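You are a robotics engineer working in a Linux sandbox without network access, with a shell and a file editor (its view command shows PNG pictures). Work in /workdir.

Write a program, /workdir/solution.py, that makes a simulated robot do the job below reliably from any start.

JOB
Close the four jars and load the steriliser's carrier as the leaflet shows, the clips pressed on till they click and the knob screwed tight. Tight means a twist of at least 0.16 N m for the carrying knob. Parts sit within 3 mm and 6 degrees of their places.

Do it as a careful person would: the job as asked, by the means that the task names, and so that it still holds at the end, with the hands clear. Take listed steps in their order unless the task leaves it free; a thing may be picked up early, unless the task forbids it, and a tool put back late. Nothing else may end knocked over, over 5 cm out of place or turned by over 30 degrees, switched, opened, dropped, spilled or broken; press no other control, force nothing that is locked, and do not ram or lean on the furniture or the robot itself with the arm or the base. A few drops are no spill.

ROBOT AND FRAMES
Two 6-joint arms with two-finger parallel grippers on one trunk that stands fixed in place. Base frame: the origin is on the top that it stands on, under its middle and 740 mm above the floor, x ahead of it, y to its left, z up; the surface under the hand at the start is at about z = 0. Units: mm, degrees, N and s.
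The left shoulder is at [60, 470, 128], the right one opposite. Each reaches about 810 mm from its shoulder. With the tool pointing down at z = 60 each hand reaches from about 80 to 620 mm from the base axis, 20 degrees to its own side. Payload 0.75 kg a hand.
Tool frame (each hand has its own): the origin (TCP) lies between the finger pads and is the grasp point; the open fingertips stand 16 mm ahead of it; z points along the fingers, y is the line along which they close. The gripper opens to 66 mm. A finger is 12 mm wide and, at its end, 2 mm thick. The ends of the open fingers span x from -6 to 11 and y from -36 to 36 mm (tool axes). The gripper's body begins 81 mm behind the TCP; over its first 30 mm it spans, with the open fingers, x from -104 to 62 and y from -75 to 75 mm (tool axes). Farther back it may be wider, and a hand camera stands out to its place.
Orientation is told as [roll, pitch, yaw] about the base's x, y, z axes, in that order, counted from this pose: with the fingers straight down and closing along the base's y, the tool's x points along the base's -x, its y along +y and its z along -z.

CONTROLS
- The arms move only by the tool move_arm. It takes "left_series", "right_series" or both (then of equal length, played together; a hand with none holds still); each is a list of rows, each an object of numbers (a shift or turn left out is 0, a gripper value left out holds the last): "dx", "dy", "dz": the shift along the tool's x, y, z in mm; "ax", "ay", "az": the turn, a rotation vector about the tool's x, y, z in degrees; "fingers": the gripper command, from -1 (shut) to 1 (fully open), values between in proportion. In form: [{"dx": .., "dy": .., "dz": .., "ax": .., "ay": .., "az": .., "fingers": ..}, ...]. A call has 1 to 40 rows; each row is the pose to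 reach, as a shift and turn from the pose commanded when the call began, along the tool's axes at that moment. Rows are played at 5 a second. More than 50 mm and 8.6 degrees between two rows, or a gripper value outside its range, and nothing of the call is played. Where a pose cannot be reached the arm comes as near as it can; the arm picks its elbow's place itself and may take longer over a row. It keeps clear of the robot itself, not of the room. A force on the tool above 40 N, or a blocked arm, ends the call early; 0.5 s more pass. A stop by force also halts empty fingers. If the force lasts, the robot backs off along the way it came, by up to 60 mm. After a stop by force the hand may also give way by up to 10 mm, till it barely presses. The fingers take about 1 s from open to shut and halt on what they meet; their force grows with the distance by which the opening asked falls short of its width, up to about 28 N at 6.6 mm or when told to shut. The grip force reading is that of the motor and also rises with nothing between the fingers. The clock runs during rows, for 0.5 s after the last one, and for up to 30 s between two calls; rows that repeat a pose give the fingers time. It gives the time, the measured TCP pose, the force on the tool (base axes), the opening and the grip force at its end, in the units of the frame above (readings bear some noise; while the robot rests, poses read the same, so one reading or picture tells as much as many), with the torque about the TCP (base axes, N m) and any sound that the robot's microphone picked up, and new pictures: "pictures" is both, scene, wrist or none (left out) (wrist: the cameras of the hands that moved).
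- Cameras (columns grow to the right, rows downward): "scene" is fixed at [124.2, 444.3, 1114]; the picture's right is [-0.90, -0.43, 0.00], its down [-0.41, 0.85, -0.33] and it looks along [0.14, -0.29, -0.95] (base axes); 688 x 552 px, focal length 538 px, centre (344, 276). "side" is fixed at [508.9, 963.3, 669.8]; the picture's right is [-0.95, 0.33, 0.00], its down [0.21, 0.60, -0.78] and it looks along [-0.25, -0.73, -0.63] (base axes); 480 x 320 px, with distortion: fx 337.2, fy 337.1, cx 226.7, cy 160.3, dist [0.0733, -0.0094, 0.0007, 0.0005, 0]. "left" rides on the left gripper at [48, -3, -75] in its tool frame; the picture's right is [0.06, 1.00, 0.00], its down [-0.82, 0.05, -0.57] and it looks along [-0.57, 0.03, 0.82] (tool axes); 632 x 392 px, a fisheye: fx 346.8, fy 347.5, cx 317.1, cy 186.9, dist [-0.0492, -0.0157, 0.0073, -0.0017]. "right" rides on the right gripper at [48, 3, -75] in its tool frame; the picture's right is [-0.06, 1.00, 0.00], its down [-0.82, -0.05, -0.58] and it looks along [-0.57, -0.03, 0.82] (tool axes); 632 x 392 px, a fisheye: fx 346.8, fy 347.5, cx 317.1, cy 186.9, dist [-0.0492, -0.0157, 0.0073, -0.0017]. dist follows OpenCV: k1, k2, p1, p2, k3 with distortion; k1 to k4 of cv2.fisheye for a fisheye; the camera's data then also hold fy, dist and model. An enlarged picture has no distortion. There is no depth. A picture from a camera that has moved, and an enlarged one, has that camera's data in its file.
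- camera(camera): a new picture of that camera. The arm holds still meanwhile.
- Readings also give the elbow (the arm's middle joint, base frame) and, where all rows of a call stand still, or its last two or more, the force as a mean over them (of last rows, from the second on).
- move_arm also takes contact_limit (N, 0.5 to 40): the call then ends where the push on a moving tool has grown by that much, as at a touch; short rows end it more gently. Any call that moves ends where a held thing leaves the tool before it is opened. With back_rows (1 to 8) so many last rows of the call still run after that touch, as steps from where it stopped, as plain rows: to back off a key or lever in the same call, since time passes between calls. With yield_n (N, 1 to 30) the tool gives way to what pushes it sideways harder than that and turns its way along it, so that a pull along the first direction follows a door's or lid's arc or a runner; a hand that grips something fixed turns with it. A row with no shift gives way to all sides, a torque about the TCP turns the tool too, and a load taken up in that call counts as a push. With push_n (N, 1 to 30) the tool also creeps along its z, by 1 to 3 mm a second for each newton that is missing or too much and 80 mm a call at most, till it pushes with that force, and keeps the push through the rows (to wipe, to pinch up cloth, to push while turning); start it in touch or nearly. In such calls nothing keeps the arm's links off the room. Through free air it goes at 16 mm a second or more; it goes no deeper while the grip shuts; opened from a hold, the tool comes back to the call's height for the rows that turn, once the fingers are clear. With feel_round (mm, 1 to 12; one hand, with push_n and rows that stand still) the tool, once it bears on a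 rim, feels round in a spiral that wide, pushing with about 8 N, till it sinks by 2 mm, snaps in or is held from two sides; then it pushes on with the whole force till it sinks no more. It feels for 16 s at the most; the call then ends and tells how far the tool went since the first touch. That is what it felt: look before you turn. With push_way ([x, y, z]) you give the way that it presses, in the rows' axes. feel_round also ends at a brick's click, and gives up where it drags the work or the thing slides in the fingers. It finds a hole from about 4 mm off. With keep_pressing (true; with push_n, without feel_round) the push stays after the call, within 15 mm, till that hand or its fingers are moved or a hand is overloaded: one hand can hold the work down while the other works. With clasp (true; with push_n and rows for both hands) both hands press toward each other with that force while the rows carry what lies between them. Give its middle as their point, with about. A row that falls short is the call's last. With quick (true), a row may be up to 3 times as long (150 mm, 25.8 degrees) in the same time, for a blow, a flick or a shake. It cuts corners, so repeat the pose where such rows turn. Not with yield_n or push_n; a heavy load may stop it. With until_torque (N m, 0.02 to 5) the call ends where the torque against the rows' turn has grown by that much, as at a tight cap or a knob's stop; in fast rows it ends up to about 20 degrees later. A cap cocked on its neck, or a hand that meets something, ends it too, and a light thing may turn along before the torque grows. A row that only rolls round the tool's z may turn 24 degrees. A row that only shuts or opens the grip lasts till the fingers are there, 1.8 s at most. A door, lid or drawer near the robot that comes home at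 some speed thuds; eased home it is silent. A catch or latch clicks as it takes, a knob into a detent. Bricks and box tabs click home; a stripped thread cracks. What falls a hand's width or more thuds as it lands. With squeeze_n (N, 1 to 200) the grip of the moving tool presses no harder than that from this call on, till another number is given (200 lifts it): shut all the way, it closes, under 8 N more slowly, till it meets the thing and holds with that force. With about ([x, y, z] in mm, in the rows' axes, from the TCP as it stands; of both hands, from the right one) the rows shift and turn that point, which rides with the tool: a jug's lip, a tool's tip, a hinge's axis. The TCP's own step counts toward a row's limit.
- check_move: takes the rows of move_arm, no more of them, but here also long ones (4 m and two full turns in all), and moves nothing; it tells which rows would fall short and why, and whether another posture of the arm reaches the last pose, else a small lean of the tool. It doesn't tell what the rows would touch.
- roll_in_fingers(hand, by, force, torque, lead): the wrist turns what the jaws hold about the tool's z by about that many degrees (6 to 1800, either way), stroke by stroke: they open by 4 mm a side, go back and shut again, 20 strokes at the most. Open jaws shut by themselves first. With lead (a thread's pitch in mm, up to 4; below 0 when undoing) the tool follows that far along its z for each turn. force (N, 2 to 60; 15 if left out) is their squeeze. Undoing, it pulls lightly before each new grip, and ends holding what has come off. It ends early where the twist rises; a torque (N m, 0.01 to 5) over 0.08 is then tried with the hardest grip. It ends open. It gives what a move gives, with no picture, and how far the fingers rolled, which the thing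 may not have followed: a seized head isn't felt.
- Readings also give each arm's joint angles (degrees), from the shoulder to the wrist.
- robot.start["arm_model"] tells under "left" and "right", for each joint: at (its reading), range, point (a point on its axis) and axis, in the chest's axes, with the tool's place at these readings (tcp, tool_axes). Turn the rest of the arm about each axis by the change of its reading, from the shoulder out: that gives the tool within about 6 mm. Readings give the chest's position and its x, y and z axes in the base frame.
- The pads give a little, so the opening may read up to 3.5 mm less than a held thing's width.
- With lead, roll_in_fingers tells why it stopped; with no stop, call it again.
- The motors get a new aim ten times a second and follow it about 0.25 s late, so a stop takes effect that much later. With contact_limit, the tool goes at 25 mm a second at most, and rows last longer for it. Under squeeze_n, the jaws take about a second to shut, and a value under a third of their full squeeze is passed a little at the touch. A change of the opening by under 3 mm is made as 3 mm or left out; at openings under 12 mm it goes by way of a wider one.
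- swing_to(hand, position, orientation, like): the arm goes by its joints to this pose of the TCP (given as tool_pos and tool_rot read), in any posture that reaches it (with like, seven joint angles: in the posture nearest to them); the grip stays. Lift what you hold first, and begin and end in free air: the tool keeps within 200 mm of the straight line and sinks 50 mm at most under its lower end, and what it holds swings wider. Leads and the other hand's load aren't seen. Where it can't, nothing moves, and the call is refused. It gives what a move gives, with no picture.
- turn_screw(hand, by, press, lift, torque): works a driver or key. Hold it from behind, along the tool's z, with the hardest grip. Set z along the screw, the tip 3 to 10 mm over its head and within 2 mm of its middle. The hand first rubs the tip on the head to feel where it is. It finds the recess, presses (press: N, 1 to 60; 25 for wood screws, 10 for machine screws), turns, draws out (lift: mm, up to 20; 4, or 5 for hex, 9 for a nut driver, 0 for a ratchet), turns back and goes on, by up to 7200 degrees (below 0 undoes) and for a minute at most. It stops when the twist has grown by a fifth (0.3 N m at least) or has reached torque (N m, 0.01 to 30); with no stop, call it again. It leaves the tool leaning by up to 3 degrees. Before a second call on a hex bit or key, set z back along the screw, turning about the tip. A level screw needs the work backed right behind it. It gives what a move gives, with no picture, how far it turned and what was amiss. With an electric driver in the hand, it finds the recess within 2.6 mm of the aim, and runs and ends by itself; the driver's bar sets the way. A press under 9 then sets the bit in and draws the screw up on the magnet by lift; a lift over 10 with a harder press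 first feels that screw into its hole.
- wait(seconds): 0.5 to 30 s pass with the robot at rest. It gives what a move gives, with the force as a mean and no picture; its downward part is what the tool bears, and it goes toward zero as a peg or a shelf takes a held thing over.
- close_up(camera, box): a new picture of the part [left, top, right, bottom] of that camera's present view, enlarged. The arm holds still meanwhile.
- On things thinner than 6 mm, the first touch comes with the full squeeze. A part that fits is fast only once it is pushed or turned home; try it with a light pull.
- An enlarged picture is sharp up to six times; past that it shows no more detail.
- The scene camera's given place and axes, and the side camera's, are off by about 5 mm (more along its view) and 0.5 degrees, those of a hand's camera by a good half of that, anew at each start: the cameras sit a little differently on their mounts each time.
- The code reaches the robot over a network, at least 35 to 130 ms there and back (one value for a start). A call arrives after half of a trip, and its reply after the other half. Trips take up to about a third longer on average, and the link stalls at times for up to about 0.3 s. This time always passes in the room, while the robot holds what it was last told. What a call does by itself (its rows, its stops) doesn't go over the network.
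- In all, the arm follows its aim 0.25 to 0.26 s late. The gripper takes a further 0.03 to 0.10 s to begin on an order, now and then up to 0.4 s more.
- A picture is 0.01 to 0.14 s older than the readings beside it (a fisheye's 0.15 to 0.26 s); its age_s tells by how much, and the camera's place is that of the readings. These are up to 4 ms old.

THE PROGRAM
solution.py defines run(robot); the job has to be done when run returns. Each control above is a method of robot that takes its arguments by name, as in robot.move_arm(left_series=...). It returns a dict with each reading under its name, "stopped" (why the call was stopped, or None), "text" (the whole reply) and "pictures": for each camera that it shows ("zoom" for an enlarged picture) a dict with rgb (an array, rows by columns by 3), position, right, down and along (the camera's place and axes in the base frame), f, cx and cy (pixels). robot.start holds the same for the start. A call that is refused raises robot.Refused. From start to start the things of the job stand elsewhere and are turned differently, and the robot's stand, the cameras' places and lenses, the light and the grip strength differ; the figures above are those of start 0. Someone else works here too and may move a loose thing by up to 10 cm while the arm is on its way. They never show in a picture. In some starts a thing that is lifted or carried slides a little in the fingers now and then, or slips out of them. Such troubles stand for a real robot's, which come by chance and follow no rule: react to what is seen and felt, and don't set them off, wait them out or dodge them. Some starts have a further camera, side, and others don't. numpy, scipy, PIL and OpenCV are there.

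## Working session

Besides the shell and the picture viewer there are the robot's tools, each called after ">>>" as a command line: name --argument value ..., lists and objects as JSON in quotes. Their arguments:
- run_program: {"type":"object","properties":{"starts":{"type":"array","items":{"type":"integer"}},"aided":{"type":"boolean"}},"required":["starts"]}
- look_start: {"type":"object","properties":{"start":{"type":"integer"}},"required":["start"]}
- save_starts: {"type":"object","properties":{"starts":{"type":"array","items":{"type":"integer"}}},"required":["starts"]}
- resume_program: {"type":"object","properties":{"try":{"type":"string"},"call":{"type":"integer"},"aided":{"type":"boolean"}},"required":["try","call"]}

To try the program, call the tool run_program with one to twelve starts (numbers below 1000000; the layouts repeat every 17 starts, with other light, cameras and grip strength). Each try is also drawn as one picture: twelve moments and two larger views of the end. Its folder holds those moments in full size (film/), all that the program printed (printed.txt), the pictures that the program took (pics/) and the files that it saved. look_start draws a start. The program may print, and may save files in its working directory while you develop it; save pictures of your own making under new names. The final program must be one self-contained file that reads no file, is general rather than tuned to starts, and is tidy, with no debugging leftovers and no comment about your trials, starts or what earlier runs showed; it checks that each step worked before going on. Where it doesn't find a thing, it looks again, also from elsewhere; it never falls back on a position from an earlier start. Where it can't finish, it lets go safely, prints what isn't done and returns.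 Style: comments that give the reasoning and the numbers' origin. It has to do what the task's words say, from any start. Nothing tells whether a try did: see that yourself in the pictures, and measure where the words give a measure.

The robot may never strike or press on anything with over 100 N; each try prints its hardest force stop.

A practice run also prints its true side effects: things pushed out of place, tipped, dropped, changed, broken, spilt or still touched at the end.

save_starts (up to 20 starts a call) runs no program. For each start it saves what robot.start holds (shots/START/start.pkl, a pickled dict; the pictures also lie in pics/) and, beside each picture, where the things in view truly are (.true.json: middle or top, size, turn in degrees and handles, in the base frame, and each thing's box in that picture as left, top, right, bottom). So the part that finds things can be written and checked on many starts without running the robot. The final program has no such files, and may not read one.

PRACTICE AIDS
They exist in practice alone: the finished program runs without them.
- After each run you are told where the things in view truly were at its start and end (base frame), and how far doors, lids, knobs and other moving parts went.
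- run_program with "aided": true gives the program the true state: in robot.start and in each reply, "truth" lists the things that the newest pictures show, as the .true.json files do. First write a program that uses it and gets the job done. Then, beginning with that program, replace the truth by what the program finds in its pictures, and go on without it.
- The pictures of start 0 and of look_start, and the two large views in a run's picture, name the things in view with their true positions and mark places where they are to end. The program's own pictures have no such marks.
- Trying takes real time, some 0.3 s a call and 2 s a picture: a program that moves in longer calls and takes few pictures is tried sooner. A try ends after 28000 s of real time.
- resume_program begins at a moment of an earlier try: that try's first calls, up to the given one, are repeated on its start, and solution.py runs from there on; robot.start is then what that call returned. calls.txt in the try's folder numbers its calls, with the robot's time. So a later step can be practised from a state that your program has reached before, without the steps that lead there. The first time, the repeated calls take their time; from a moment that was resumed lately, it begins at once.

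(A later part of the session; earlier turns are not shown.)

>>> run_program --starts '[330,331,332,333,334,335,336,337,338,339,340,341]' --aided true

```text
start 330: the program ran to its end; ended at 1620 s after 1023 calls; force stops 0; side effects: none; picture: runs/054_start330/film.png
truly, at the start (base frame, mm): jar carrier middle [410.0, 13.0, 74.0], turned -92.0 degrees; cherry jar middle [451.0, 220.0, 41.0], turned -63.0 degrees; rubber seal middle [272.0, -196.0, 18.0], turned 180.0 degrees; glass lid middle [345.0, 289.0, 9.0], turned -140.0 degrees; bean jar middle [441.0, 322.0, 41.0], turned -76.0 degrees; rubber seal middle [272.0, -280.0, 18.0], turned 180.0 degrees; glass lid middle [187.0, 123.0, 9.0], turned -138.0 degrees; mirabelle jar middle [465.0, 499.0, 41.0], turned -134.0 degrees; rubber seal middle [271.0, -364.0, 18.0], turned 180.0 degrees; glass lid middle [207.0, 214.0, 9.0], turned 3.0 degrees; damson jar middle [594.0, 17.0, 41.0], turned 108.0 degrees; rubber seal middle [270.0, -448.0, 18.0], turned 180.0 degrees; glass lid middle [340.0, 182.0, 9.0], turned 79.0 degrees; preserving thermometer middle [618.0, -138.0, 98.0], turned -91.0 degrees; spring clip middle [698.0, -325.0, 7.0], turned -66.0 degrees; spring clip middle [179.0, 20.0, 7.0], turned -126.0 degrees
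truly, at the end (base frame, mm): jar carrier middle [409.0, 13.0, 74.0], turned -92.0 degrees; cherry jar middle [458.0, 59.0, 53.0], turned -96.0 degrees; rubber seal middle [367.0, -29.0, 92.0], turned 43.0 degrees; glass lid middle [362.0, -33.0, 95.0], turned -40.0 degrees; bean jar middle [455.0, -34.0, 53.0], turned 110.0 degrees; rubber seal middle [368.0, 58.0, 92.0], turned -46.0 degrees; glass lid middle [455.0, -34.0, 95.0], turned -138.0 degrees; mirabelle jar middle [365.0, 61.0, 53.0], turned 178.0 degrees; rubber seal middle [458.0, -38.0, 92.0], turned -47.0 degrees; glass lid middle [458.0, 59.0, 95.0], turned 154.0 degrees; damson jar middle [362.0, -32.0, 53.0], turned 152.0 degrees; rubber seal middle [462.0, 63.0, 92.0], turned 45.0 degrees; glass lid middle [364.0, 61.0, 95.0], turned 75.0 degrees; preserving thermometer middle [498.0, 11.0, 104.0], turned -77.0 degrees; spring clip middle [362.0, -32.0, 99.0], turned 88.0 degrees; spring clip middle [458.0, 59.0, 99.0], turned -91.0 degrees
Trouble: the clip hangs askew
The jars are closed and the carrier is loaded.

start 331: the program ran to its end; ended at 1809 s after 1140 calls; force stops 0; side effects: none; picture: runs/054_start331/film.png
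truly, at the start (base frame, mm): jar carrier middle [383.0, 57.0, 74.0], turned -91.0 degrees; cherry jar middle [469.0, 519.0, 41.0], turned -87.0 degrees; rubber seal middle [276.0, -128.0, 18.0], turned -175.0 degrees; glass lid middle [412.0, 399.0, 9.0], turned -86.0 degrees; bean jar middle [423.0, 282.0, 41.0], turned 55.0 degrees; rubber seal middle [284.0, -211.0, 18.0], turned -175.0 degrees; glass lid middle [518.0, 291.0, 9.0], turned 82.0 degrees; mirabelle jar middle [449.0, 602.0, 41.0], turned 95.0 degrees; rubber seal middle [292.0, -295.0, 18.0], turned -175.0 degrees; glass lid middle [200.0, 119.0, 9.0], turned 47.0 degrees; damson jar middle [206.0, 286.0, 41.0], turned -2.0 degrees; rubber seal middle [300.0, -379.0, 18.0], turned -175.0 degrees; glass lid middle [317.0, 529.0, 9.0], turned 64.0 degrees; preserving thermometer middle [554.0, -121.0, 98.0], turned -90.0 degrees; spring clip middle [433.0, -124.0, 7.0], turned 35.0 degrees; spring clip middle [154.0, -23.0, 7.0], turned -81.0 degrees
truly, at the end (base frame, mm): jar carrier middle [382.0, 57.0, 74.0], turned -91.0 degrees; cherry jar middle [429.0, 103.0, 53.0], turned -89.0 degrees; rubber seal middle [340.0, 99.0, 92.0], turned -47.0 degrees; glass lid middle [428.0, 104.0, 95.0], turned -86.0 degrees; bean jar middle [428.0, 11.0, 53.0], turned -56.0 degrees; rubber seal middle [340.0, 14.0, 92.0], turned 43.0 degrees; glass lid middle [336.0, 10.0, 95.0], turned 7.0 degrees; mirabelle jar middle [337.0, 103.0, 53.0], turned 5.0 degrees; rubber seal middle [431.0, 7.0, 92.0], turned -45.0 degrees; glass lid middle [337.0, 103.0, 95.0], turned 63.0 degrees; damson jar middle [336.0, 11.0, 53.0], turned -62.0 degrees; rubber seal middle [433.0, 106.0, 92.0], turned 43.0 degrees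; glass lid middle [428.0, 10.0, 95.0], turned -101.0 degrees; preserving thermometer middle [471.0, 55.0, 104.0], turned 0.0 degrees; spring clip middle [336.0, 11.0, 99.0], turned 89.0 degrees; spring clip middle [337.0, 103.0, 99.0], turned 90.0 degrees
Trouble: the left arm was stopped: stopped in row 5 (left hand): the held thing left the tool; the commanded pose is now the measured one
Trouble: the cherry jar is not where it was
Trouble: the seal hangs askew
The jars are closed and the carrier is loaded.

start 332: the program ran to its end; ended at 1887 s after 1160 calls; force stops 0; side effects: none; picture: runs/054_start332/film.png
truly, at the start (base frame, mm): jar carrier middle [390.0, 50.0, 74.0], turned -90.0 degrees; cherry jar middle [424.0, 514.0, 41.0], turned -162.0 degrees; rubber seal middle [197.0, -14.0, 18.0], turned 176.0 degrees; glass lid middle [312.0, 224.0, 9.0], turned -161.0 degrees; bean jar middle [148.0, 192.0, 41.0], turned -8.0 degrees; rubber seal middle [191.0, -97.0, 18.0], turned 176.0 degrees; glass lid middle [514.0, 219.0, 9.0], turned -99.0 degrees; mirabelle jar middle [518.0, 326.0, 41.0], turned 26.0 degrees; rubber seal middle [185.0, -181.0, 18.0], turned 176.0 degrees; glass lid middle [206.0, 99.0, 9.0], turned -119.0 degrees; damson jar middle [361.0, 337.0, 41.0], turned -62.0 degrees; rubber seal middle [180.0, -265.0, 18.0], turned 176.0 degrees; glass lid middle [526.0, 462.0, 9.0], turned 52.0 degrees; preserving thermometer middle [555.0, -122.0, 98.0], turned -101.0 degrees; spring clip middle [618.0, 49.0, 7.0], turned -179.0 degrees; spring clip middle [644.0, -17.0, 7.0], turned 5.0 degrees
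truly, at the end (base frame, mm): jar carrier middle [390.0, 50.0, 74.0], turned -90.0 degrees; cherry jar middle [437.0, 97.0, 53.0], turned 158.0 degrees; rubber seal middle [346.0, 94.0, 92.0], turned -45.0 degrees; glass lid middle [343.0, 5.0, 95.0], turned 152.0 degrees; bean jar middle [435.0, 3.0, 53.0], turned -141.0 degrees; rubber seal middle [442.0, 100.0, 92.0], turned 44.0 degrees; glass lid middle [438.0, 97.0, 95.0], turned -70.0 degrees; mirabelle jar middle [343.0, 97.0, 53.0], turned -155.0 degrees; rubber seal middle [348.0, 8.0, 92.0], turned 44.0 degrees; glass lid middle [436.0, 4.0, 95.0], turned -118.0 degrees; damson jar middle [343.0, 4.0, 53.0], turned 157.0 degrees; rubber seal middle [439.0, -1.0, 92.0], turned -44.0 degrees; glass lid middle [342.0, 96.0, 95.0], turned -10.0 degrees; preserving thermometer middle [478.0, 50.0, 104.0], turned -98.0 degrees; spring clip middle [437.0, 97.0, 99.0], turned 90.0 degrees; spring clip middle [343.0, 97.0, 99.0], turned 89.0 degrees
Trouble: the mirabelle jar is not where it was
Trouble: the left arm was stopped: stopped in row 6 (left hand): the held thing left the tool; the commanded pose is now the measured one
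Trouble: the mirabelle jar is not where it was
Trouble: the left arm was stopped: stopped in row 4 (left hand): the held thing left the tool; the commanded pose is now the measured one
Trouble: the damson jar is not where it was
The jars are closed and the carrier is loaded.

start 333: the program ran to its end; ended at 1513 s after 981 calls; force stops 0; side effects: none; picture: runs/054_start333/film.png
truly, at the start (base frame, mm): jar carrier middle [340.0, 0.0, 74.0], turned -90.0 degrees; cherry jar middle [364.0, 403.0, 41.0], turned 56.0 degrees; rubber seal middle [243.0, -190.0, 18.0], turned 179.0 degrees; glass lid middle [162.0, 120.0, 9.0], turned 128.0 degrees; bean jar middle [141.0, 217.0, 41.0], turned 41.0 degrees; rubber seal middle [241.0, -274.0, 18.0], turned 179.0 degrees; glass lid middle [308.0, 555.0, 9.0], turned 176.0 degrees; mirabelle jar middle [479.0, 512.0, 41.0], turned 149.0 degrees; rubber seal middle [239.0, -358.0, 18.0], turned 179.0 degrees; glass lid middle [415.0, 209.0, 9.0], turned -156.0 degrees; damson jar middle [514.0, -40.0, 41.0], turned -107.0 degrees; rubber seal middle [236.0, -442.0, 18.0], turned 179.0 degrees; glass lid middle [162.0, 340.0, 9.0], turned 170.0 degrees; preserving thermometer middle [357.0, -196.0, 98.0], turned -106.0 degrees; spring clip middle [87.0, -129.0, 7.0], turned 161.0 degrees; spring clip middle [410.0, -313.0, 7.0], turned -117.0 degrees
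truly, at the end (base frame, mm): jar carrier middle [340.0, 0.0, 74.0], turned -90.0 degrees; cherry jar middle [386.0, 47.0, 53.0], turned -36.0 degrees; rubber seal middle [392.0, -50.0, 92.0], turned -45.0 degrees; glass lid middle [388.0, -47.0, 95.0], turned 141.0 degrees; bean jar middle [387.0, -47.0, 53.0], turned -112.0 degrees; rubber seal middle [298.0, -43.0, 92.0], turned 45.0 degrees; glass lid middle [387.0, 47.0, 95.0], turned 147.0 degrees; mirabelle jar middle [292.0, 46.0, 53.0], turned 74.0 degrees; rubber seal middle [295.0, 43.0, 92.0], turned -45.0 degrees; glass lid middle [292.0, 46.0, 95.0], turned 172.0 degrees; damson jar middle [294.0, -47.0, 53.0], turned -150.0 degrees; rubber seal middle [390.0, 50.0, 92.0], turned 45.0 degrees; glass lid middle [295.0, -47.0, 95.0], turned -82.0 degrees; preserving thermometer middle [427.0, 1.0, 104.0], turned -122.0 degrees; spring clip middle [292.0, 46.0, 99.0], turned 90.0 degrees; spring clip middle [387.0, -47.0, 99.0], turned -90.0 degrees
The jars are closed and the carrier is loaded.

start 334: the program ran to its end; ended at 1681 s after 1085 calls; force stops 0; side effects: none; picture: runs/054_start334/film.png
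truly, at the start (base frame, mm): jar carrier middle [390.0, -50.0, 74.0], turned -90.0 degrees; cherry jar middle [285.0, 204.0, 41.0], turned 57.0 degrees; rubber seal middle [195.0, -242.0, 18.0], turned -169.0 degrees; glass lid middle [187.0, -109.0, 9.0], turned 163.0 degrees; bean jar middle [325.0, 102.0, 41.0], turned -92.0 degrees; rubber seal middle [211.0, -325.0, 18.0], turned -169.0 degrees; glass lid middle [351.0, 435.0, 9.0], turned -137.0 degrees; mirabelle jar middle [207.0, 348.0, 41.0], turned -136.0 degrees; rubber seal middle [227.0, -407.0, 18.0], turned -169.0 degrees; glass lid middle [428.0, 152.0, 9.0], turned -131.0 degrees; damson jar middle [447.0, 255.0, 41.0], turned 152.0 degrees; rubber seal middle [243.0, -490.0, 18.0], turned -169.0 degrees; glass lid middle [159.0, 45.0, 9.0], turned 54.0 degrees; preserving thermometer middle [581.0, -211.0, 98.0], turned -120.0 degrees; spring clip middle [627.0, -89.0, 7.0], turned 13.0 degrees; spring clip middle [615.0, -320.0, 7.0], turned -162.0 degrees
truly, at the end (base frame, mm): jar carrier middle [390.0, -50.0, 74.0], turned -90.0 degrees; cherry jar middle [437.0, -4.0, 53.0], turned 114.0 degrees; rubber seal middle [348.0, -93.0, 92.0], turned 44.0 degrees; glass lid middle [345.0, -96.0, 95.0], turned 150.0 degrees; bean jar middle [437.0, -98.0, 53.0], turned -51.0 degrees; rubber seal middle [442.0, -102.0, 92.0], turned -44.0 degrees; glass lid middle [438.0, -4.0, 95.0], turned -44.0 degrees; mirabelle jar middle [344.0, -4.0, 53.0], turned -137.0 degrees; rubber seal middle [442.0, 0.0, 92.0], turned 46.0 degrees; glass lid middle [344.0, -4.0, 95.0], turned -101.0 degrees; damson jar middle [344.0, -96.0, 53.0], turned 30.0 degrees; rubber seal middle [347.0, -7.0, 92.0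], turned -47.0 degrees; glass lid middle [437.0, -98.0, 95.0], turned 55.0 degrees; preserving thermometer middle [478.0, -50.0, 104.0], turned 0.0 degrees; spring clip middle [437.0, -98.0, 99.0], turned -90.0 degrees; spring clip middle [344.0, -96.0, 99.0], turned 90.0 degrees
The jars are closed and the carrier is loaded.

start 335: the program ran to its end; ended at 1747 s after 1155 calls; force stops 0; side effects: none; picture: runs/054_start335/film.png
truly, at the start (base frame, mm): jar carrier middle [343.0, 39.0, 74.0], turned -1.0 degrees; cherry jar middle [442.0, 546.0, 41.0], turned 7.0 degrees; rubber seal middle [280.0, -140.0, 18.0], turned -179.0 degrees; glass lid middle [543.0, -72.0, 9.0], turned -2.0 degrees; bean jar middle [461.0, 317.0, 41.0], turned -91.0 degrees; rubber seal middle [281.0, -223.0, 18.0], turned -179.0 degrees; glass lid middle [120.0, 300.0, 9.0], turned 149.0 degrees; mirabelle jar middle [536.0, 223.0, 41.0], turned -59.0 degrees; rubber seal middle [283.0, -307.0, 18.0], turned -179.0 degrees; glass lid middle [403.0, 220.0, 9.0], turned 28.0 degrees; damson jar middle [322.0, 330.0, 41.0], turned 22.0 degrees; rubber seal middle [284.0, -391.0, 18.0], turned -179.0 degrees; glass lid middle [267.0, 499.0, 9.0], turned -9.0 degrees; preserving thermometer middle [533.0, -165.0, 98.0], turned -88.0 degrees; spring clip middle [615.0, 8.0, 7.0], turned 164.0 degrees; spring clip middle [113.0, -121.0, 7.0], turned -75.0 degrees
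truly, at the end (base frame, mm): jar carrier middle [343.0, 39.0, 74.0], turned -1.0 degrees; cherry jar middle [297.0, 86.0, 53.0], turned -74.0 degrees; rubber seal middle [301.0, -2.0, 92.0], turned 43.0 degrees; glass lid middle [389.0, -7.0, 95.0], turned 103.0 degrees; bean jar middle [391.0, 85.0, 53.0], turned -177.0 degrees; rubber seal middle [385.0, -5.0, 92.0], turned 134.0 degrees; glass lid middle [297.0, -6.0, 95.0], turned 103.0 degrees; mirabelle jar middle [297.0, -6.0, 53.0], turned -135.0 degrees; rubber seal middle [395.0, 90.0, 92.0], turned 44.0 degrees; glass lid middle [298.0, 85.0, 95.0], turned -3.0 degrees; damson jar middle [389.0, -8.0, 53.0], turned 39.0 degrees; rubber seal middle [294.0, 90.0, 92.0], turned 134.0 degrees; glass lid middle [391.0, 85.0, 95.0], turned -115.0 degrees; preserving thermometer middle [345.0, 127.0, 104.0], turned 30.0 degrees; spring clip middle [297.0, 86.0, 99.0], turned 0.0 degrees; spring clip middle [297.0, -6.0, 99.0], turned 179.0 degrees
Trouble: the mirabelle jar hangs askew
Trouble: the clip sits askew
Trouble: the clip sits askew
The jars are closed and the carrier is loaded.

start 336: the program ran to its end; ended at 1734 s after 1090 calls; force stops 0; side effects: none; picture: runs/054_start336/film.png
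truly, at the start (base frame, mm): jar carrier middle [390.0, 50.0, 74.0], turned -90.0 degrees; cherry jar middle [442.0, 525.0, 41.0], turned -126.0 degrees; rubber seal middle [271.0, -117.0, 18.0], turned -177.0 degrees; glass lid middle [428.0, 320.0, 9.0], turned 131.0 degrees; bean jar middle [428.0, 223.0, 41.0], turned -35.0 degrees; rubber seal middle [274.0, -201.0, 18.0], turned -177.0 degrees; glass lid middle [202.0, 509.0, 9.0], turned -125.0 degrees; mirabelle jar middle [128.0, 240.0, 41.0], turned 91.0 degrees; rubber seal middle [278.0, -285.0, 18.0], turned -177.0 degrees; glass lid middle [301.0, 302.0, 9.0], turned 179.0 degrees; damson jar middle [426.0, 415.0, 41.0], turned -84.0 degrees; rubber seal middle [282.0, -369.0, 18.0], turned -177.0 degrees; glass lid middle [222.0, 198.0, 9.0], turned 167.0 degrees; preserving thermometer middle [396.0, -172.0, 98.0], turned -99.0 degrees; spring clip middle [650.0, -128.0, 7.0], turned -135.0 degrees; spring clip middle [600.0, 12.0, 7.0], turned -116.0 degrees
truly, at the end (base frame, mm): jar carrier middle [390.0, 50.0, 74.0], turned -90.0 degrees; cherry jar middle [436.0, 97.0, 53.0], turned -125.0 degrees; rubber seal middle [440.0, 101.0, 92.0], turned 45.0 degrees; glass lid middle [438.0, 97.0, 95.0], turned 144.0 degrees; bean jar middle [436.0, 3.0, 53.0], turned 153.0 degrees; rubber seal middle [348.0, 6.0, 92.0], turned 45.0 degrees; glass lid middle [436.0, 3.0, 95.0], turned 25.0 degrees; mirabelle jar middle [342.0, 97.0, 53.0], turned 117.0 degrees; rubber seal middle [440.0, -1.0, 92.0], turned -43.0 degrees; glass lid middle [343.0, 2.0, 95.0], turned 118.0 degrees; damson jar middle [344.0, 3.0, 53.0], turned -177.0 degrees; rubber seal middle [345.0, 93.0, 92.0], turned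 -45.0 degrees; glass lid middle [342.0, 96.0, 95.0], turned 167.0 degrees; preserving thermometer middle [478.0, 51.0, 104.0], turned -141.0 degrees; spring clip middle [342.0, 97.0, 99.0], turned 88.0 degrees; spring clip middle [436.0, 97.0, 99.0], turned 90.0 degrees
Trouble: the lid is not where it was
Trouble: the left hand has met something
The jars are closed and the carrier is loaded.

start 337: the program ran to its end; ended at 1644 s after 1035 calls; force stops 0; side effects: none; picture: runs/054_start337/film.png
truly, at the start (base frame, mm): jar carrier middle [327.0, -4.0, 74.0], turned -93.0 degrees; cherry jar middle [54.0, 149.0, 41.0], turned 1.0 degrees; rubber seal middle [240.0, -174.0, 18.0], turned 180.0 degrees; glass lid middle [433.0, 244.0, 9.0], turned -58.0 degrees; bean jar middle [344.0, 197.0, 41.0], turned -10.0 degrees; rubber seal middle [240.0, -258.0, 18.0], turned 180.0 degrees; glass lid middle [269.0, 406.0, 9.0], turned -175.0 degrees; mirabelle jar middle [467.0, 469.0, 41.0], turned -119.0 degrees; rubber seal middle [240.0, -342.0, 18.0], turned 180.0 degrees; glass lid middle [83.0, 331.0, 9.0], turned -11.0 degrees; damson jar middle [316.0, 320.0, 41.0], turned 19.0 degrees; rubber seal middle [240.0, -426.0, 18.0], turned 180.0 degrees; glass lid middle [255.0, 199.0, 9.0], turned -150.0 degrees; preserving thermometer middle [347.0, -281.0, 98.0], turned -86.0 degrees; spring clip middle [597.0, -32.0, 7.0], turned 7.0 degrees; spring clip middle [73.0, -163.0, 7.0], turned -157.0 degrees
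truly, at the end (base frame, mm): jar carrier middle [326.0, -4.0, 74.0], turned -92.0 degrees; cherry jar middle [376.0, 41.0, 53.0], turned -29.0 degrees; rubber seal middle [376.0, -56.0, 92.0], turned -48.0 degrees; glass lid middle [376.0, 40.0, 95.0], turned -137.0 degrees; bean jar middle [372.0, -52.0, 53.0], turned 164.0 degrees; rubber seal middle [283.0, -45.0, 92.0], turned 42.0 degrees; glass lid middle [279.0, -49.0, 95.0], turned -147.0 degrees; mirabelle jar middle [283.0, 45.0, 53.0], turned 178.0 degrees; rubber seal middle [286.0, 42.0, 92.0], turned -49.0 degrees; glass lid middle [373.0, -52.0, 95.0], turned -134.0 degrees; damson jar middle [279.0, -49.0, 53.0], turned -132.0 degrees; rubber seal middle [380.0, 44.0, 92.0], turned 45.0 degrees; glass lid middle [284.0, 45.0, 95.0], turned -154.0 degrees; preserving thermometer middle [414.0, -7.0, 104.0], turned -41.0 degrees; spring clip middle [372.0, -52.0, 99.0], turned -92.0 degrees; spring clip middle [283.0, 45.0, 99.0], turned 88.0 degrees
The jars are closed and the carrier is loaded.

start 338: the program ran to its end; ended at 1682 s after 1063 calls; force stops 0; side effects: none; picture: runs/054_start338/film.png
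truly, at the start (base frame, mm): jar carrier middle [420.0, -49.0, 74.0], turned -91.0 degrees; cherry jar middle [220.0, 66.0, 41.0], turned 126.0 degrees; rubber seal middle [201.0, -246.0, 18.0], turned -164.0 degrees; glass lid middle [313.0, 187.0, 9.0], turned -174.0 degrees; bean jar middle [223.0, -35.0, 41.0], turned 2.0 degrees; rubber seal middle [224.0, -327.0, 18.0], turned -164.0 degrees; glass lid middle [425.0, 517.0, 9.0], turned 27.0 degrees; mirabelle jar middle [216.0, 215.0, 41.0], turned 41.0 degrees; rubber seal middle [247.0, -408.0, 18.0], turned -164.0 degrees; glass lid middle [494.0, 225.0, 9.0], turned 12.0 degrees; damson jar middle [402.0, 307.0, 41.0], turned 91.0 degrees; rubber seal middle [270.0, -489.0, 18.0], turned -164.0 degrees; glass lid middle [244.0, 323.0, 9.0], turned -92.0 degrees; preserving thermometer middle [542.0, -304.0, 98.0], turned -96.0 degrees; spring clip middle [574.0, -104.0, 7.0], turned -111.0 degrees; spring clip middle [234.0, -112.0, 7.0], turned 175.0 degrees
truly, at the end (base frame, mm): jar carrier middle [420.0, -49.0, 74.0], turned -91.0 degrees; cherry jar middle [468.0, -3.0, 53.0], turned -125.0 degrees; rubber seal middle [378.0, -93.0, 92.0], turned 45.0 degrees; glass lid middle [466.0, -96.0, 95.0], turned -132.0 degrees; bean jar middle [466.0, -96.0, 53.0], turned 13.0 degrees; rubber seal middle [378.0, -6.0, 92.0], turned -46.0 degrees; glass lid middle [374.0, -97.0, 95.0], turned 129.0 degrees; mirabelle jar middle [375.0, -3.0, 53.0], turned 88.0 degrees; rubber seal middle [473.0, 1.0, 92.0], turned 45.0 degrees; glass lid middle [374.0, -3.0, 95.0], turned 102.0 degrees; damson jar middle [374.0, -96.0, 53.0], turned -156.0 degrees; rubber seal middle [470.0, -101.0, 92.0], turned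 -47.0 degrees; glass lid middle [469.0, -4.0, 95.0], turned 45.0 degrees; preserving thermometer middle [509.0, -50.0, 104.0], turned -51.0 degrees; spring clip middle [466.0, -96.0, 99.0], turned -91.0 degrees; spring clip middle [375.0, -3.0, 99.0], turned 89.0 degrees
Trouble: the left arm was stopped: stopped in row 8 (left hand): the held thing left the tool; the commanded pose is now the measured one
Trouble: the lid is not where it was
The jars are closed and the carrier is loaded.

start 339: the program ran to its end; ended at 1680 s after 1081 calls; force stops 0; side effects: none; picture: runs/054_start339/film.png
truly, at the start (base frame, mm): jar carrier middle [372.0, 24.0, 74.0], turned -74.0 degrees; cherry jar middle [461.0, 507.0, 41.0], turned -172.0 degrees; rubber seal middle [236.0, -193.0, 18.0], turned -178.0 degrees; glass lid middle [142.0, 43.0, 9.0], turned 118.0 degrees; bean jar middle [447.0, 224.0, 41.0], turned 40.0 degrees; rubber seal middle [238.0, -277.0, 18.0], turned -178.0 degrees; glass lid middle [299.0, 252.0, 9.0], turned 12.0 degrees; mirabelle jar middle [152.0, 335.0, 41.0], turned 40.0 degrees; rubber seal middle [240.0, -361.0, 18.0], turned -178.0 degrees; glass lid middle [126.0, 201.0, 9.0], turned -18.0 degrees; damson jar middle [454.0, 400.0, 41.0], turned 60.0 degrees; rubber seal middle [243.0, -445.0, 18.0], turned -178.0 degrees; glass lid middle [342.0, 365.0, 9.0], turned -32.0 degrees; preserving thermometer middle [576.0, -114.0, 98.0], turned -130.0 degrees; spring clip middle [23.0, -301.0, 7.0], turned -40.0 degrees; spring clip middle [551.0, -239.0, 7.0], turned 67.0 degrees
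truly, at the end (base frame, mm): jar carrier middle [371.0, 24.0, 74.0], turned -74.0 degrees; cherry jar middle [403.0, 81.0, 53.0], turned 95.0 degrees; rubber seal middle [342.0, -29.0, 92.0], turned 61.0 degrees; glass lid middle [340.0, -33.0, 95.0], turned 104.0 degrees; bean jar middle [430.0, -8.0, 53.0], turned 172.0 degrees; rubber seal middle [318.0, 55.0, 92.0], turned -29.0 degrees; glass lid middle [403.0, 80.0, 95.0], turned -30.0 degrees; mirabelle jar middle [314.0, 57.0, 53.0], turned 68.0 degrees; rubber seal middle [435.0, -12.0, 92.0], turned -29.0 degrees; glass lid middle [430.0, -9.0, 95.0], turned 117.0 degrees; damson jar middle [339.0, -34.0, 53.0], turned 139.0 degrees; rubber seal middle [407.0, 85.0, 92.0], turned 60.0 degrees; glass lid middle [314.0, 56.0, 95.0], turned -80.0 degrees; preserving thermometer middle [457.0, 48.0, 104.0], turned -130.0 degrees; spring clip middle [314.0, 57.0, 99.0], turned 106.0 degrees; spring clip middle [339.0, -34.0, 99.0], turned 108.0 degrees
Trouble: the clip is not where it was
The jars are closed and the carrier is loaded.

start 340: the program ran to its end; ended at 1797 s after 1155 calls; force stops 0; side effects: none; picture: runs/054_start340/film.png
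truly, at the start (base frame, mm): jar carrier middle [374.0, 45.0, 74.0], turned -92.0 degrees; cherry jar middle [193.0, 301.0, 41.0], turned -99.0 degrees; rubber seal middle [223.0, -137.0, 18.0], turned 178.0 degrees; glass lid middle [552.0, 182.0, 9.0], turned 3.0 degrees; bean jar middle [488.0, 333.0, 41.0], turned 152.0 degrees; rubber seal middle [220.0, -221.0, 18.0], turned 178.0 degrees; glass lid middle [178.0, 41.0, 9.0], turned 155.0 degrees; mirabelle jar middle [474.0, 588.0, 41.0], turned 169.0 degrees; rubber seal middle [217.0, -305.0, 18.0], turned 178.0 degrees; glass lid middle [425.0, 451.0, 9.0], turned 24.0 degrees; damson jar middle [554.0, 74.0, 41.0], turned 128.0 degrees; rubber seal middle [214.0, -389.0, 18.0], turned 178.0 degrees; glass lid middle [209.0, 419.0, 9.0], turned 134.0 degrees; preserving thermometer middle [573.0, -157.0, 98.0], turned -92.0 degrees; spring clip middle [649.0, -237.0, 7.0], turned 86.0 degrees; spring clip middle [551.0, -19.0, 7.0], turned -44.0 degrees
truly, at the end (base frame, mm): jar carrier middle [374.0, 45.0, 74.0], turned -92.0 degrees; cherry jar middle [422.0, 90.0, 53.0], turned -38.0 degrees; rubber seal middle [427.0, 93.0, 92.0], turned 42.0 degrees; glass lid middle [327.0, 1.0, 95.0], turned -75.0 degrees; bean jar middle [420.0, -4.0, 53.0], turned -30.0 degrees; rubber seal middle [331.0, 90.0, 92.0], turned -47.0 degrees; glass lid middle [423.0, 90.0, 95.0], turned -132.0 degrees; mirabelle jar middle [328.0, 94.0, 53.0], turned 105.0 degrees; rubber seal middle [424.0, -8.0, 92.0], turned -45.0 degrees; glass lid middle [327.0, 93.0, 95.0], turned -23.0 degrees; damson jar middle [327.0, 1.0, 53.0], turned 162.0 degrees; rubber seal middle [331.0, 4.0, 92.0], turned 42.0 degrees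; glass lid middle [420.0, -4.0, 95.0], turned -108.0 degrees; preserving thermometer middle [463.0, 42.0, 104.0], turned -96.0 degrees; spring clip middle [422.0, 90.0, 99.0], turned -92.0 degrees; spring clip middle [328.0, 94.0, 99.0], turned -92.0 degrees
Trouble: the left hand has met something
The jars are closed and the carrier is loaded.

start 341: the program ran to its end; ended at 1634 s after 1060 calls; force stops 0; side effects: none; picture: runs/054_start341/film.png
truly, at the start (base frame, mm): jar carrier middle [189.0, 20.0, 74.0], turned 168.0 degrees; cherry jar middle [491.0, 249.0, 41.0], turned 135.0 degrees; rubber seal middle [246.0, -193.0, 18.0], turned 180.0 degrees; glass lid middle [432.0, 152.0, 9.0], turned 85.0 degrees; bean jar middle [441.0, 21.0, 41.0], turned -140.0 degrees; rubber seal middle [246.0, -277.0, 18.0], turned 180.0 degrees; glass lid middle [45.0, 261.0, 9.0], turned -31.0 degrees; mirabelle jar middle [262.0, 522.0, 41.0], turned -23.0 degrees; rubber seal middle [245.0, -361.0, 18.0], turned 180.0 degrees; glass lid middle [184.0, 273.0, 9.0], turned 97.0 degrees; damson jar middle [480.0, 412.0, 41.0], turned 40.0 degrees; rubber seal middle [245.0, -445.0, 18.0], turned 180.0 degrees; glass lid middle [347.0, 314.0, 9.0], turned -41.0 degrees; preserving thermometer middle [568.0, -118.0, 98.0], turned -87.0 degrees; spring clip middle [77.0, -177.0, 7.0], turned -4.0 degrees; spring clip middle [454.0, -484.0, 7.0], turned 175.0 degrees
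truly, at the end (base frame, mm): jar carrier middle [189.0, 20.0, 74.0], turned 168.0 degrees; cherry jar middle [225.0, -36.0, 53.0], turned 91.0 degrees; rubber seal middle [228.0, -40.0, 92.0], turned -56.0 degrees; glass lid middle [154.0, 74.0, 95.0], turned 58.0 degrees; bean jar middle [134.0, -15.0, 53.0], turned -98.0 degrees; rubber seal middle [240.0, 55.0, 92.0], turned -148.0 degrees; glass lid middle [134.0, -15.0, 95.0], turned -43.0 degrees; mirabelle jar middle [244.0, 57.0, 53.0], turned -157.0 degrees; rubber seal middle [157.0, 71.0, 92.0], turned -56.0 degrees; glass lid middle [245.0, 58.0, 95.0], turned 55.0 degrees; damson jar middle [154.0, 75.0, 53.0], turned -30.0 degrees; rubber seal middle [129.0, -17.0, 92.0], turned -146.0 degrees; glass lid middle [225.0, -36.0, 95.0], turned -82.0 degrees; preserving thermometer middle [171.0, -66.0, 104.0], turned 69.0 degrees; spring clip middle [225.0, -36.0, 99.0], turned -11.0 degrees; spring clip middle [154.0, 75.0, 99.0], turned 168.0 degrees
Trouble: the clip sits askew
The jars are closed and the carrier is loaded.
```

```bash
cd /workdir && ls runs/054_start340 | grep -v "^v0\|^v1\|^s0\|^s1"; for r in 053_start323 054_start340 054_start336; do grep -B9 -A1 "TROUBLE the left hand has met" runs/$r/out.txt | cut -c1-260; echo; done; for r in 054_start335 054_start341 054_start330; do grep -B12 "TROUBLE the clip" runs/$r/out.txt | cut -c1-170 | grep -v "settle\|scores"; echo; done
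```

```text
calls.txt
film
film.png
out.txt
pics
printed.txt
rec.pkl
solution.py
views.pkl
[611] measure lid moved [-0.57  0.84 -0.65 -0.04 -0.51 -1.07] score 0.86 seen 1.00
[611] PRESSED [-2.17 -0.66  0.72] -0.8522288148955539 0.14129074342894615
[611]    truth glass lid [326.0, -1.0, 95.0] -72.0 0 [87.0, 104.0]
[611]    truth rubber seal [330.0, 3.0, 92.0] 43.0 0 [90.0, 94.0]
[611] PLACED lid [-2.17 -0.66  0.72] -0.8522288148955539 0.14129074342894615 t 981.4
[611]    truth glass lid [326.0, -1.0, 95.0] -72.0 0 [87.0, 104.0]
[611] plan [('left', 4, 20, [423.0, -1.0])] 1.35
[616] measure lid moved [-0.28  0.38  0.28  0.08  0.01 -0.63] score 0.88 seen 1.00
[619] REFUSED swing_to it found no way there; nothing moved
[620] TROUBLE the left hand has met something ['  File "solution.py", line 539, in settle', '    ~~~~~~~~~~~~~~~^^^^^^^^^^^^^^^^^^^^^^^^^^^^^', '    raise Trouble(f"the {self.side} hand has met something")']
[620] plan [('left', 1, 10, [423.0, -1.0])] 1.35

[569]    truth glass lid [326.0, -1.0, 95.0] -75.0 1 [87.0, 104.0]
[569] PLACED lid [-1.22 -0.21  0.98] -0.18785447945798595 0.6435038909851645 t 890.3
[569]    truth glass lid [326.0, -1.0, 95.0] -75.0 1 [87.0, 104.0]
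[569] plan [('left', 4, 20, [436.0, -7.0])] 1.33
[573] measure lid moved [-0.22 -0.38  0.26  0.15 -0.07 -0.13] score 0.93 seen 1.00
[576]   settle [0.61 0.15 0.3 ]
[578] measure lid moved [-0.25 -0.16 -0.09 -0.02  0.06  0.23] score 0.96 seen 1.00
[579] REFUSED swing_to it found no way there; nothing moved
[580]   in 8 [1.73 1.43 7.64]
[583] TROUBLE the left hand has met something ['  File "solution.py", line 2237, in close_in', '    ~~~~~~~~~~~~~~^^^^^^^^^^^^^^^^^^^^^^^^^^^^^^^^^^^^', '    raise Trouble(f"the {self.side} hand has met something")']
[583] plan [('left', 1, 10, [436.0, -7.0])] 1.38

[498] look_around [199.34 498.15   0.  ] ['lid']
[501]   found lid ['[213. 443.   9.] 0.54/0.82']
[507] EXAMINE lid [213.49 443.24   8.5 ] {0} [] score 0.93 [214.23 443.62  -0.47   0.13   0.01  -2.12] 0.1262705312678091
[507]    truth glass lid [216.0, 455.0, 9.0] -129.0 0 [0.0, 17.0]
[507] plan [('left', 4, 20, [438.0, -8.0])] 1.35
[511] measure lid moved [ 0.03 -0.17  0.82 -0.14 -0.07 -0.19] score 0.86 seen 1.00
[514] REFUSED swing_to it found no way there; nothing moved
[515]   settle [ 0.52 -0.7   2.21]
[517] REFUSED swing_to it found no way there; nothing moved
[518] TROUBLE the left hand has met something ['  File "solution.py", line 525, in settle', '    ~~~~~~~~~~~~~~~^^^^^^^^^^^^^^^^^^^^^^^^^^^^^', '    raise Trouble(f"the {self.side} hand has met something")']
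[518] plan [('left', 1, 10, [438.0, -8.0])] 1.42

[653] in hand clip [-0.39 -0.03 -0.12 -0.08 -0.14  0.21] score 0.65 seen 0.24 open 27.0 slide [-1.04 -0.06 -0.99 -0.1  -0.2   0.59]
[658]   down 17.1 [-0.11  0.57 17.89] [1.3, 0.4, 3.2] None None
[659]   down 7.8 [0.26 0.01 9.08] [0.8, 1.2, 3.7] None None
[660]   down -1.5 [2.04 1.12 3.71] [0.5, 0.4, 7.2] None None
[665] measure clip moved [-0.36  1.12 -1.95 -2.04  0.86 -0.32] score 0.78 seen 1.00
[665] LET GO clip [1.67 2.27 1.05] -0.5682597869055144 1.4472009127018268
[665]    truth spring clip [298.0, -4.0, 99.0] 179.0 1 [82.0, 117.0]
[667] measure seal moved [ 0.39 -0.21 -0.61  0.2  -0.12  1.03] score 0.35 seen 0.95
[667] CLIP [1.67 2.27 1.05] -0.5682597869055144 1.4472009127018268
[667] TROUBLE the clip sits askew ['  File "solution.py", line 2567, in mount', '    ~~~~~~~~~~~~~~~^^^^^^^^^^^^^^^^^^^^^^^^', '    raise Trouble("the clip sits askew")']
--
[838] in hand clip [ 0.57 -0.02  0.29  0.01  0.55  0.02] score 0.48 seen 0.26 open 26.6 slide [ 0.81 -0.02  0.44  0.02  0.74 -0.01]
[843]   down 17.1 [-0.32  0.4  16.04] [1.6, 0.2, 3.1] None None
[844]   down 7.8 [-0.56 -0.27  7.34] [1.1, -0.4, 4.2] None None
[845]   down -1.5 [ 0.34 -1.74  2.63] [1.4, -0.9, 7.9] None None
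[850] measure clip moved [ 0.21 -0.62 -1.59  0.07 -0.29  0.66] score 0.75 seen 1.00
[850] LET GO clip [ 0.56 -2.35  0.85] 0.7316576908864221 0.5321227482130362
[850]    truth spring clip [299.0, 84.0, 99.0] 0.0 1 [82.0, 116.0]
[852] measure seal moved [-0.15 -0.25 -0.37 -0.08 -0.18 -0.23] score 0.89 seen 0.48
[852] CLIP [ 0.71 -2.1   0.85] 0.7316576908864221 0.5321227482130362
[852] TROUBLE the clip sits askew ['  File "solution.py", line 2567, in mount', '    ~~~~~~~~~~~~~~~^^^^^^^^^^^^^^^^^^^^^^^^', '    raise Trouble("the clip sits askew")']

[788] in hand clip [ 0.11 -0.01 -0.15 -0.   -0.21  0.04] score 0.79 seen 0.61 open 13.3 slide [-0.4   0.01 -2.92  0.01 -0.32  0.01]
[791]   down 17.1 [-0.04  0.02 16.94] [-0.4, 0.7, 2.7] None None
[792]   down 7.8 [0.45 0.43 8.06] [0.9, 1.6, 3.5] None None
[793]   down -1.5 [1.36 0.96 4.27] [0.1, -1.9, 10.0] None None
[798] measure clip moved [ 2.2  -1.44 -0.55  0.2  -0.2  -5.79] score 0.50 seen 1.00
[800] measure clip moved [ 1.26 -1.91  0.29 -0.1   0.32 -9.16] score 0.74 seen 1.00
[800] LET GO clip [-2.76  0.39  3.29] -9.016863260662262 0.5720474508297576
[800]    truth spring clip [154.0, 75.0, 99.0] 168.0 0 [82.0, 116.0]
[802] measure seal moved [ 3.28  0.19 -0.83  0.01  0.29  2.23] score 0.78 seen 0.56
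[802] CLIP [0.41 1.24 3.29] -9.016863260662262 0.5720474508297576
[802] TROUBLE the clip sits askew ['  File "solution.py", line 2567, in mount', '    ~~~~~~~~~~~~~~~^^^^^^^^^^^^^^^^^^^^^^^^', '    raise Trouble("the clip sits askew")']

[526] PLACED lid [-0.32  0.6   1.57] -0.7001467931185346 0.955247939735269 t 806.6
[526]    truth glass lid [456.0, -34.0, 96.0] -138.0 1 [87.0, 105.0]
[526] plan [('right', 4, 45, [470.0, -400.0]), ('right', 9, 15, [448.0, -36.0])] 3.48
[531] measure clip moved [ 0.03 -0.76  0.79 -0.   -0.01 -0.02] score 0.68 seen 1.00
[536] measure clip moved [ 0.42 -0.39 -0.26 -0.02  0.   -1.97] score 0.71 seen 0.61
[537]   in 8 [ 0.22 -0.06  0.43]
[538]   in 0 [-0.2   0.22 -1.03]
[539] gripped 26.8 32.9 skew [0. 0.]
[540]   lift [-0.05  0.34 -0.25]
[542] in hand clip [ 5.5   0.1   6.72  0.1  11.95  0.42] score 0.71 seen 0.47 open 26.8 slide [ 2.19  0.16  4.93  0.1  12.24  0.42]
[542] TROUBLE the clip hangs askew ['  File "solution.py", line 2229, in raise_load', '    ~~~~~~~~~~^^^^^^^^^^', '    raise Trouble(f"the {self.thing.kind.name} hangs as
```

```bash
cd /workdir && python3 final.py && cp solution.py /tmp/final_v1.py && cp -r src /tmp/src_v1
```

```text
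solution.py 2806 lines; longest 120 ; over 120: 0
undefined: []
unused: []
suspicious: []
```

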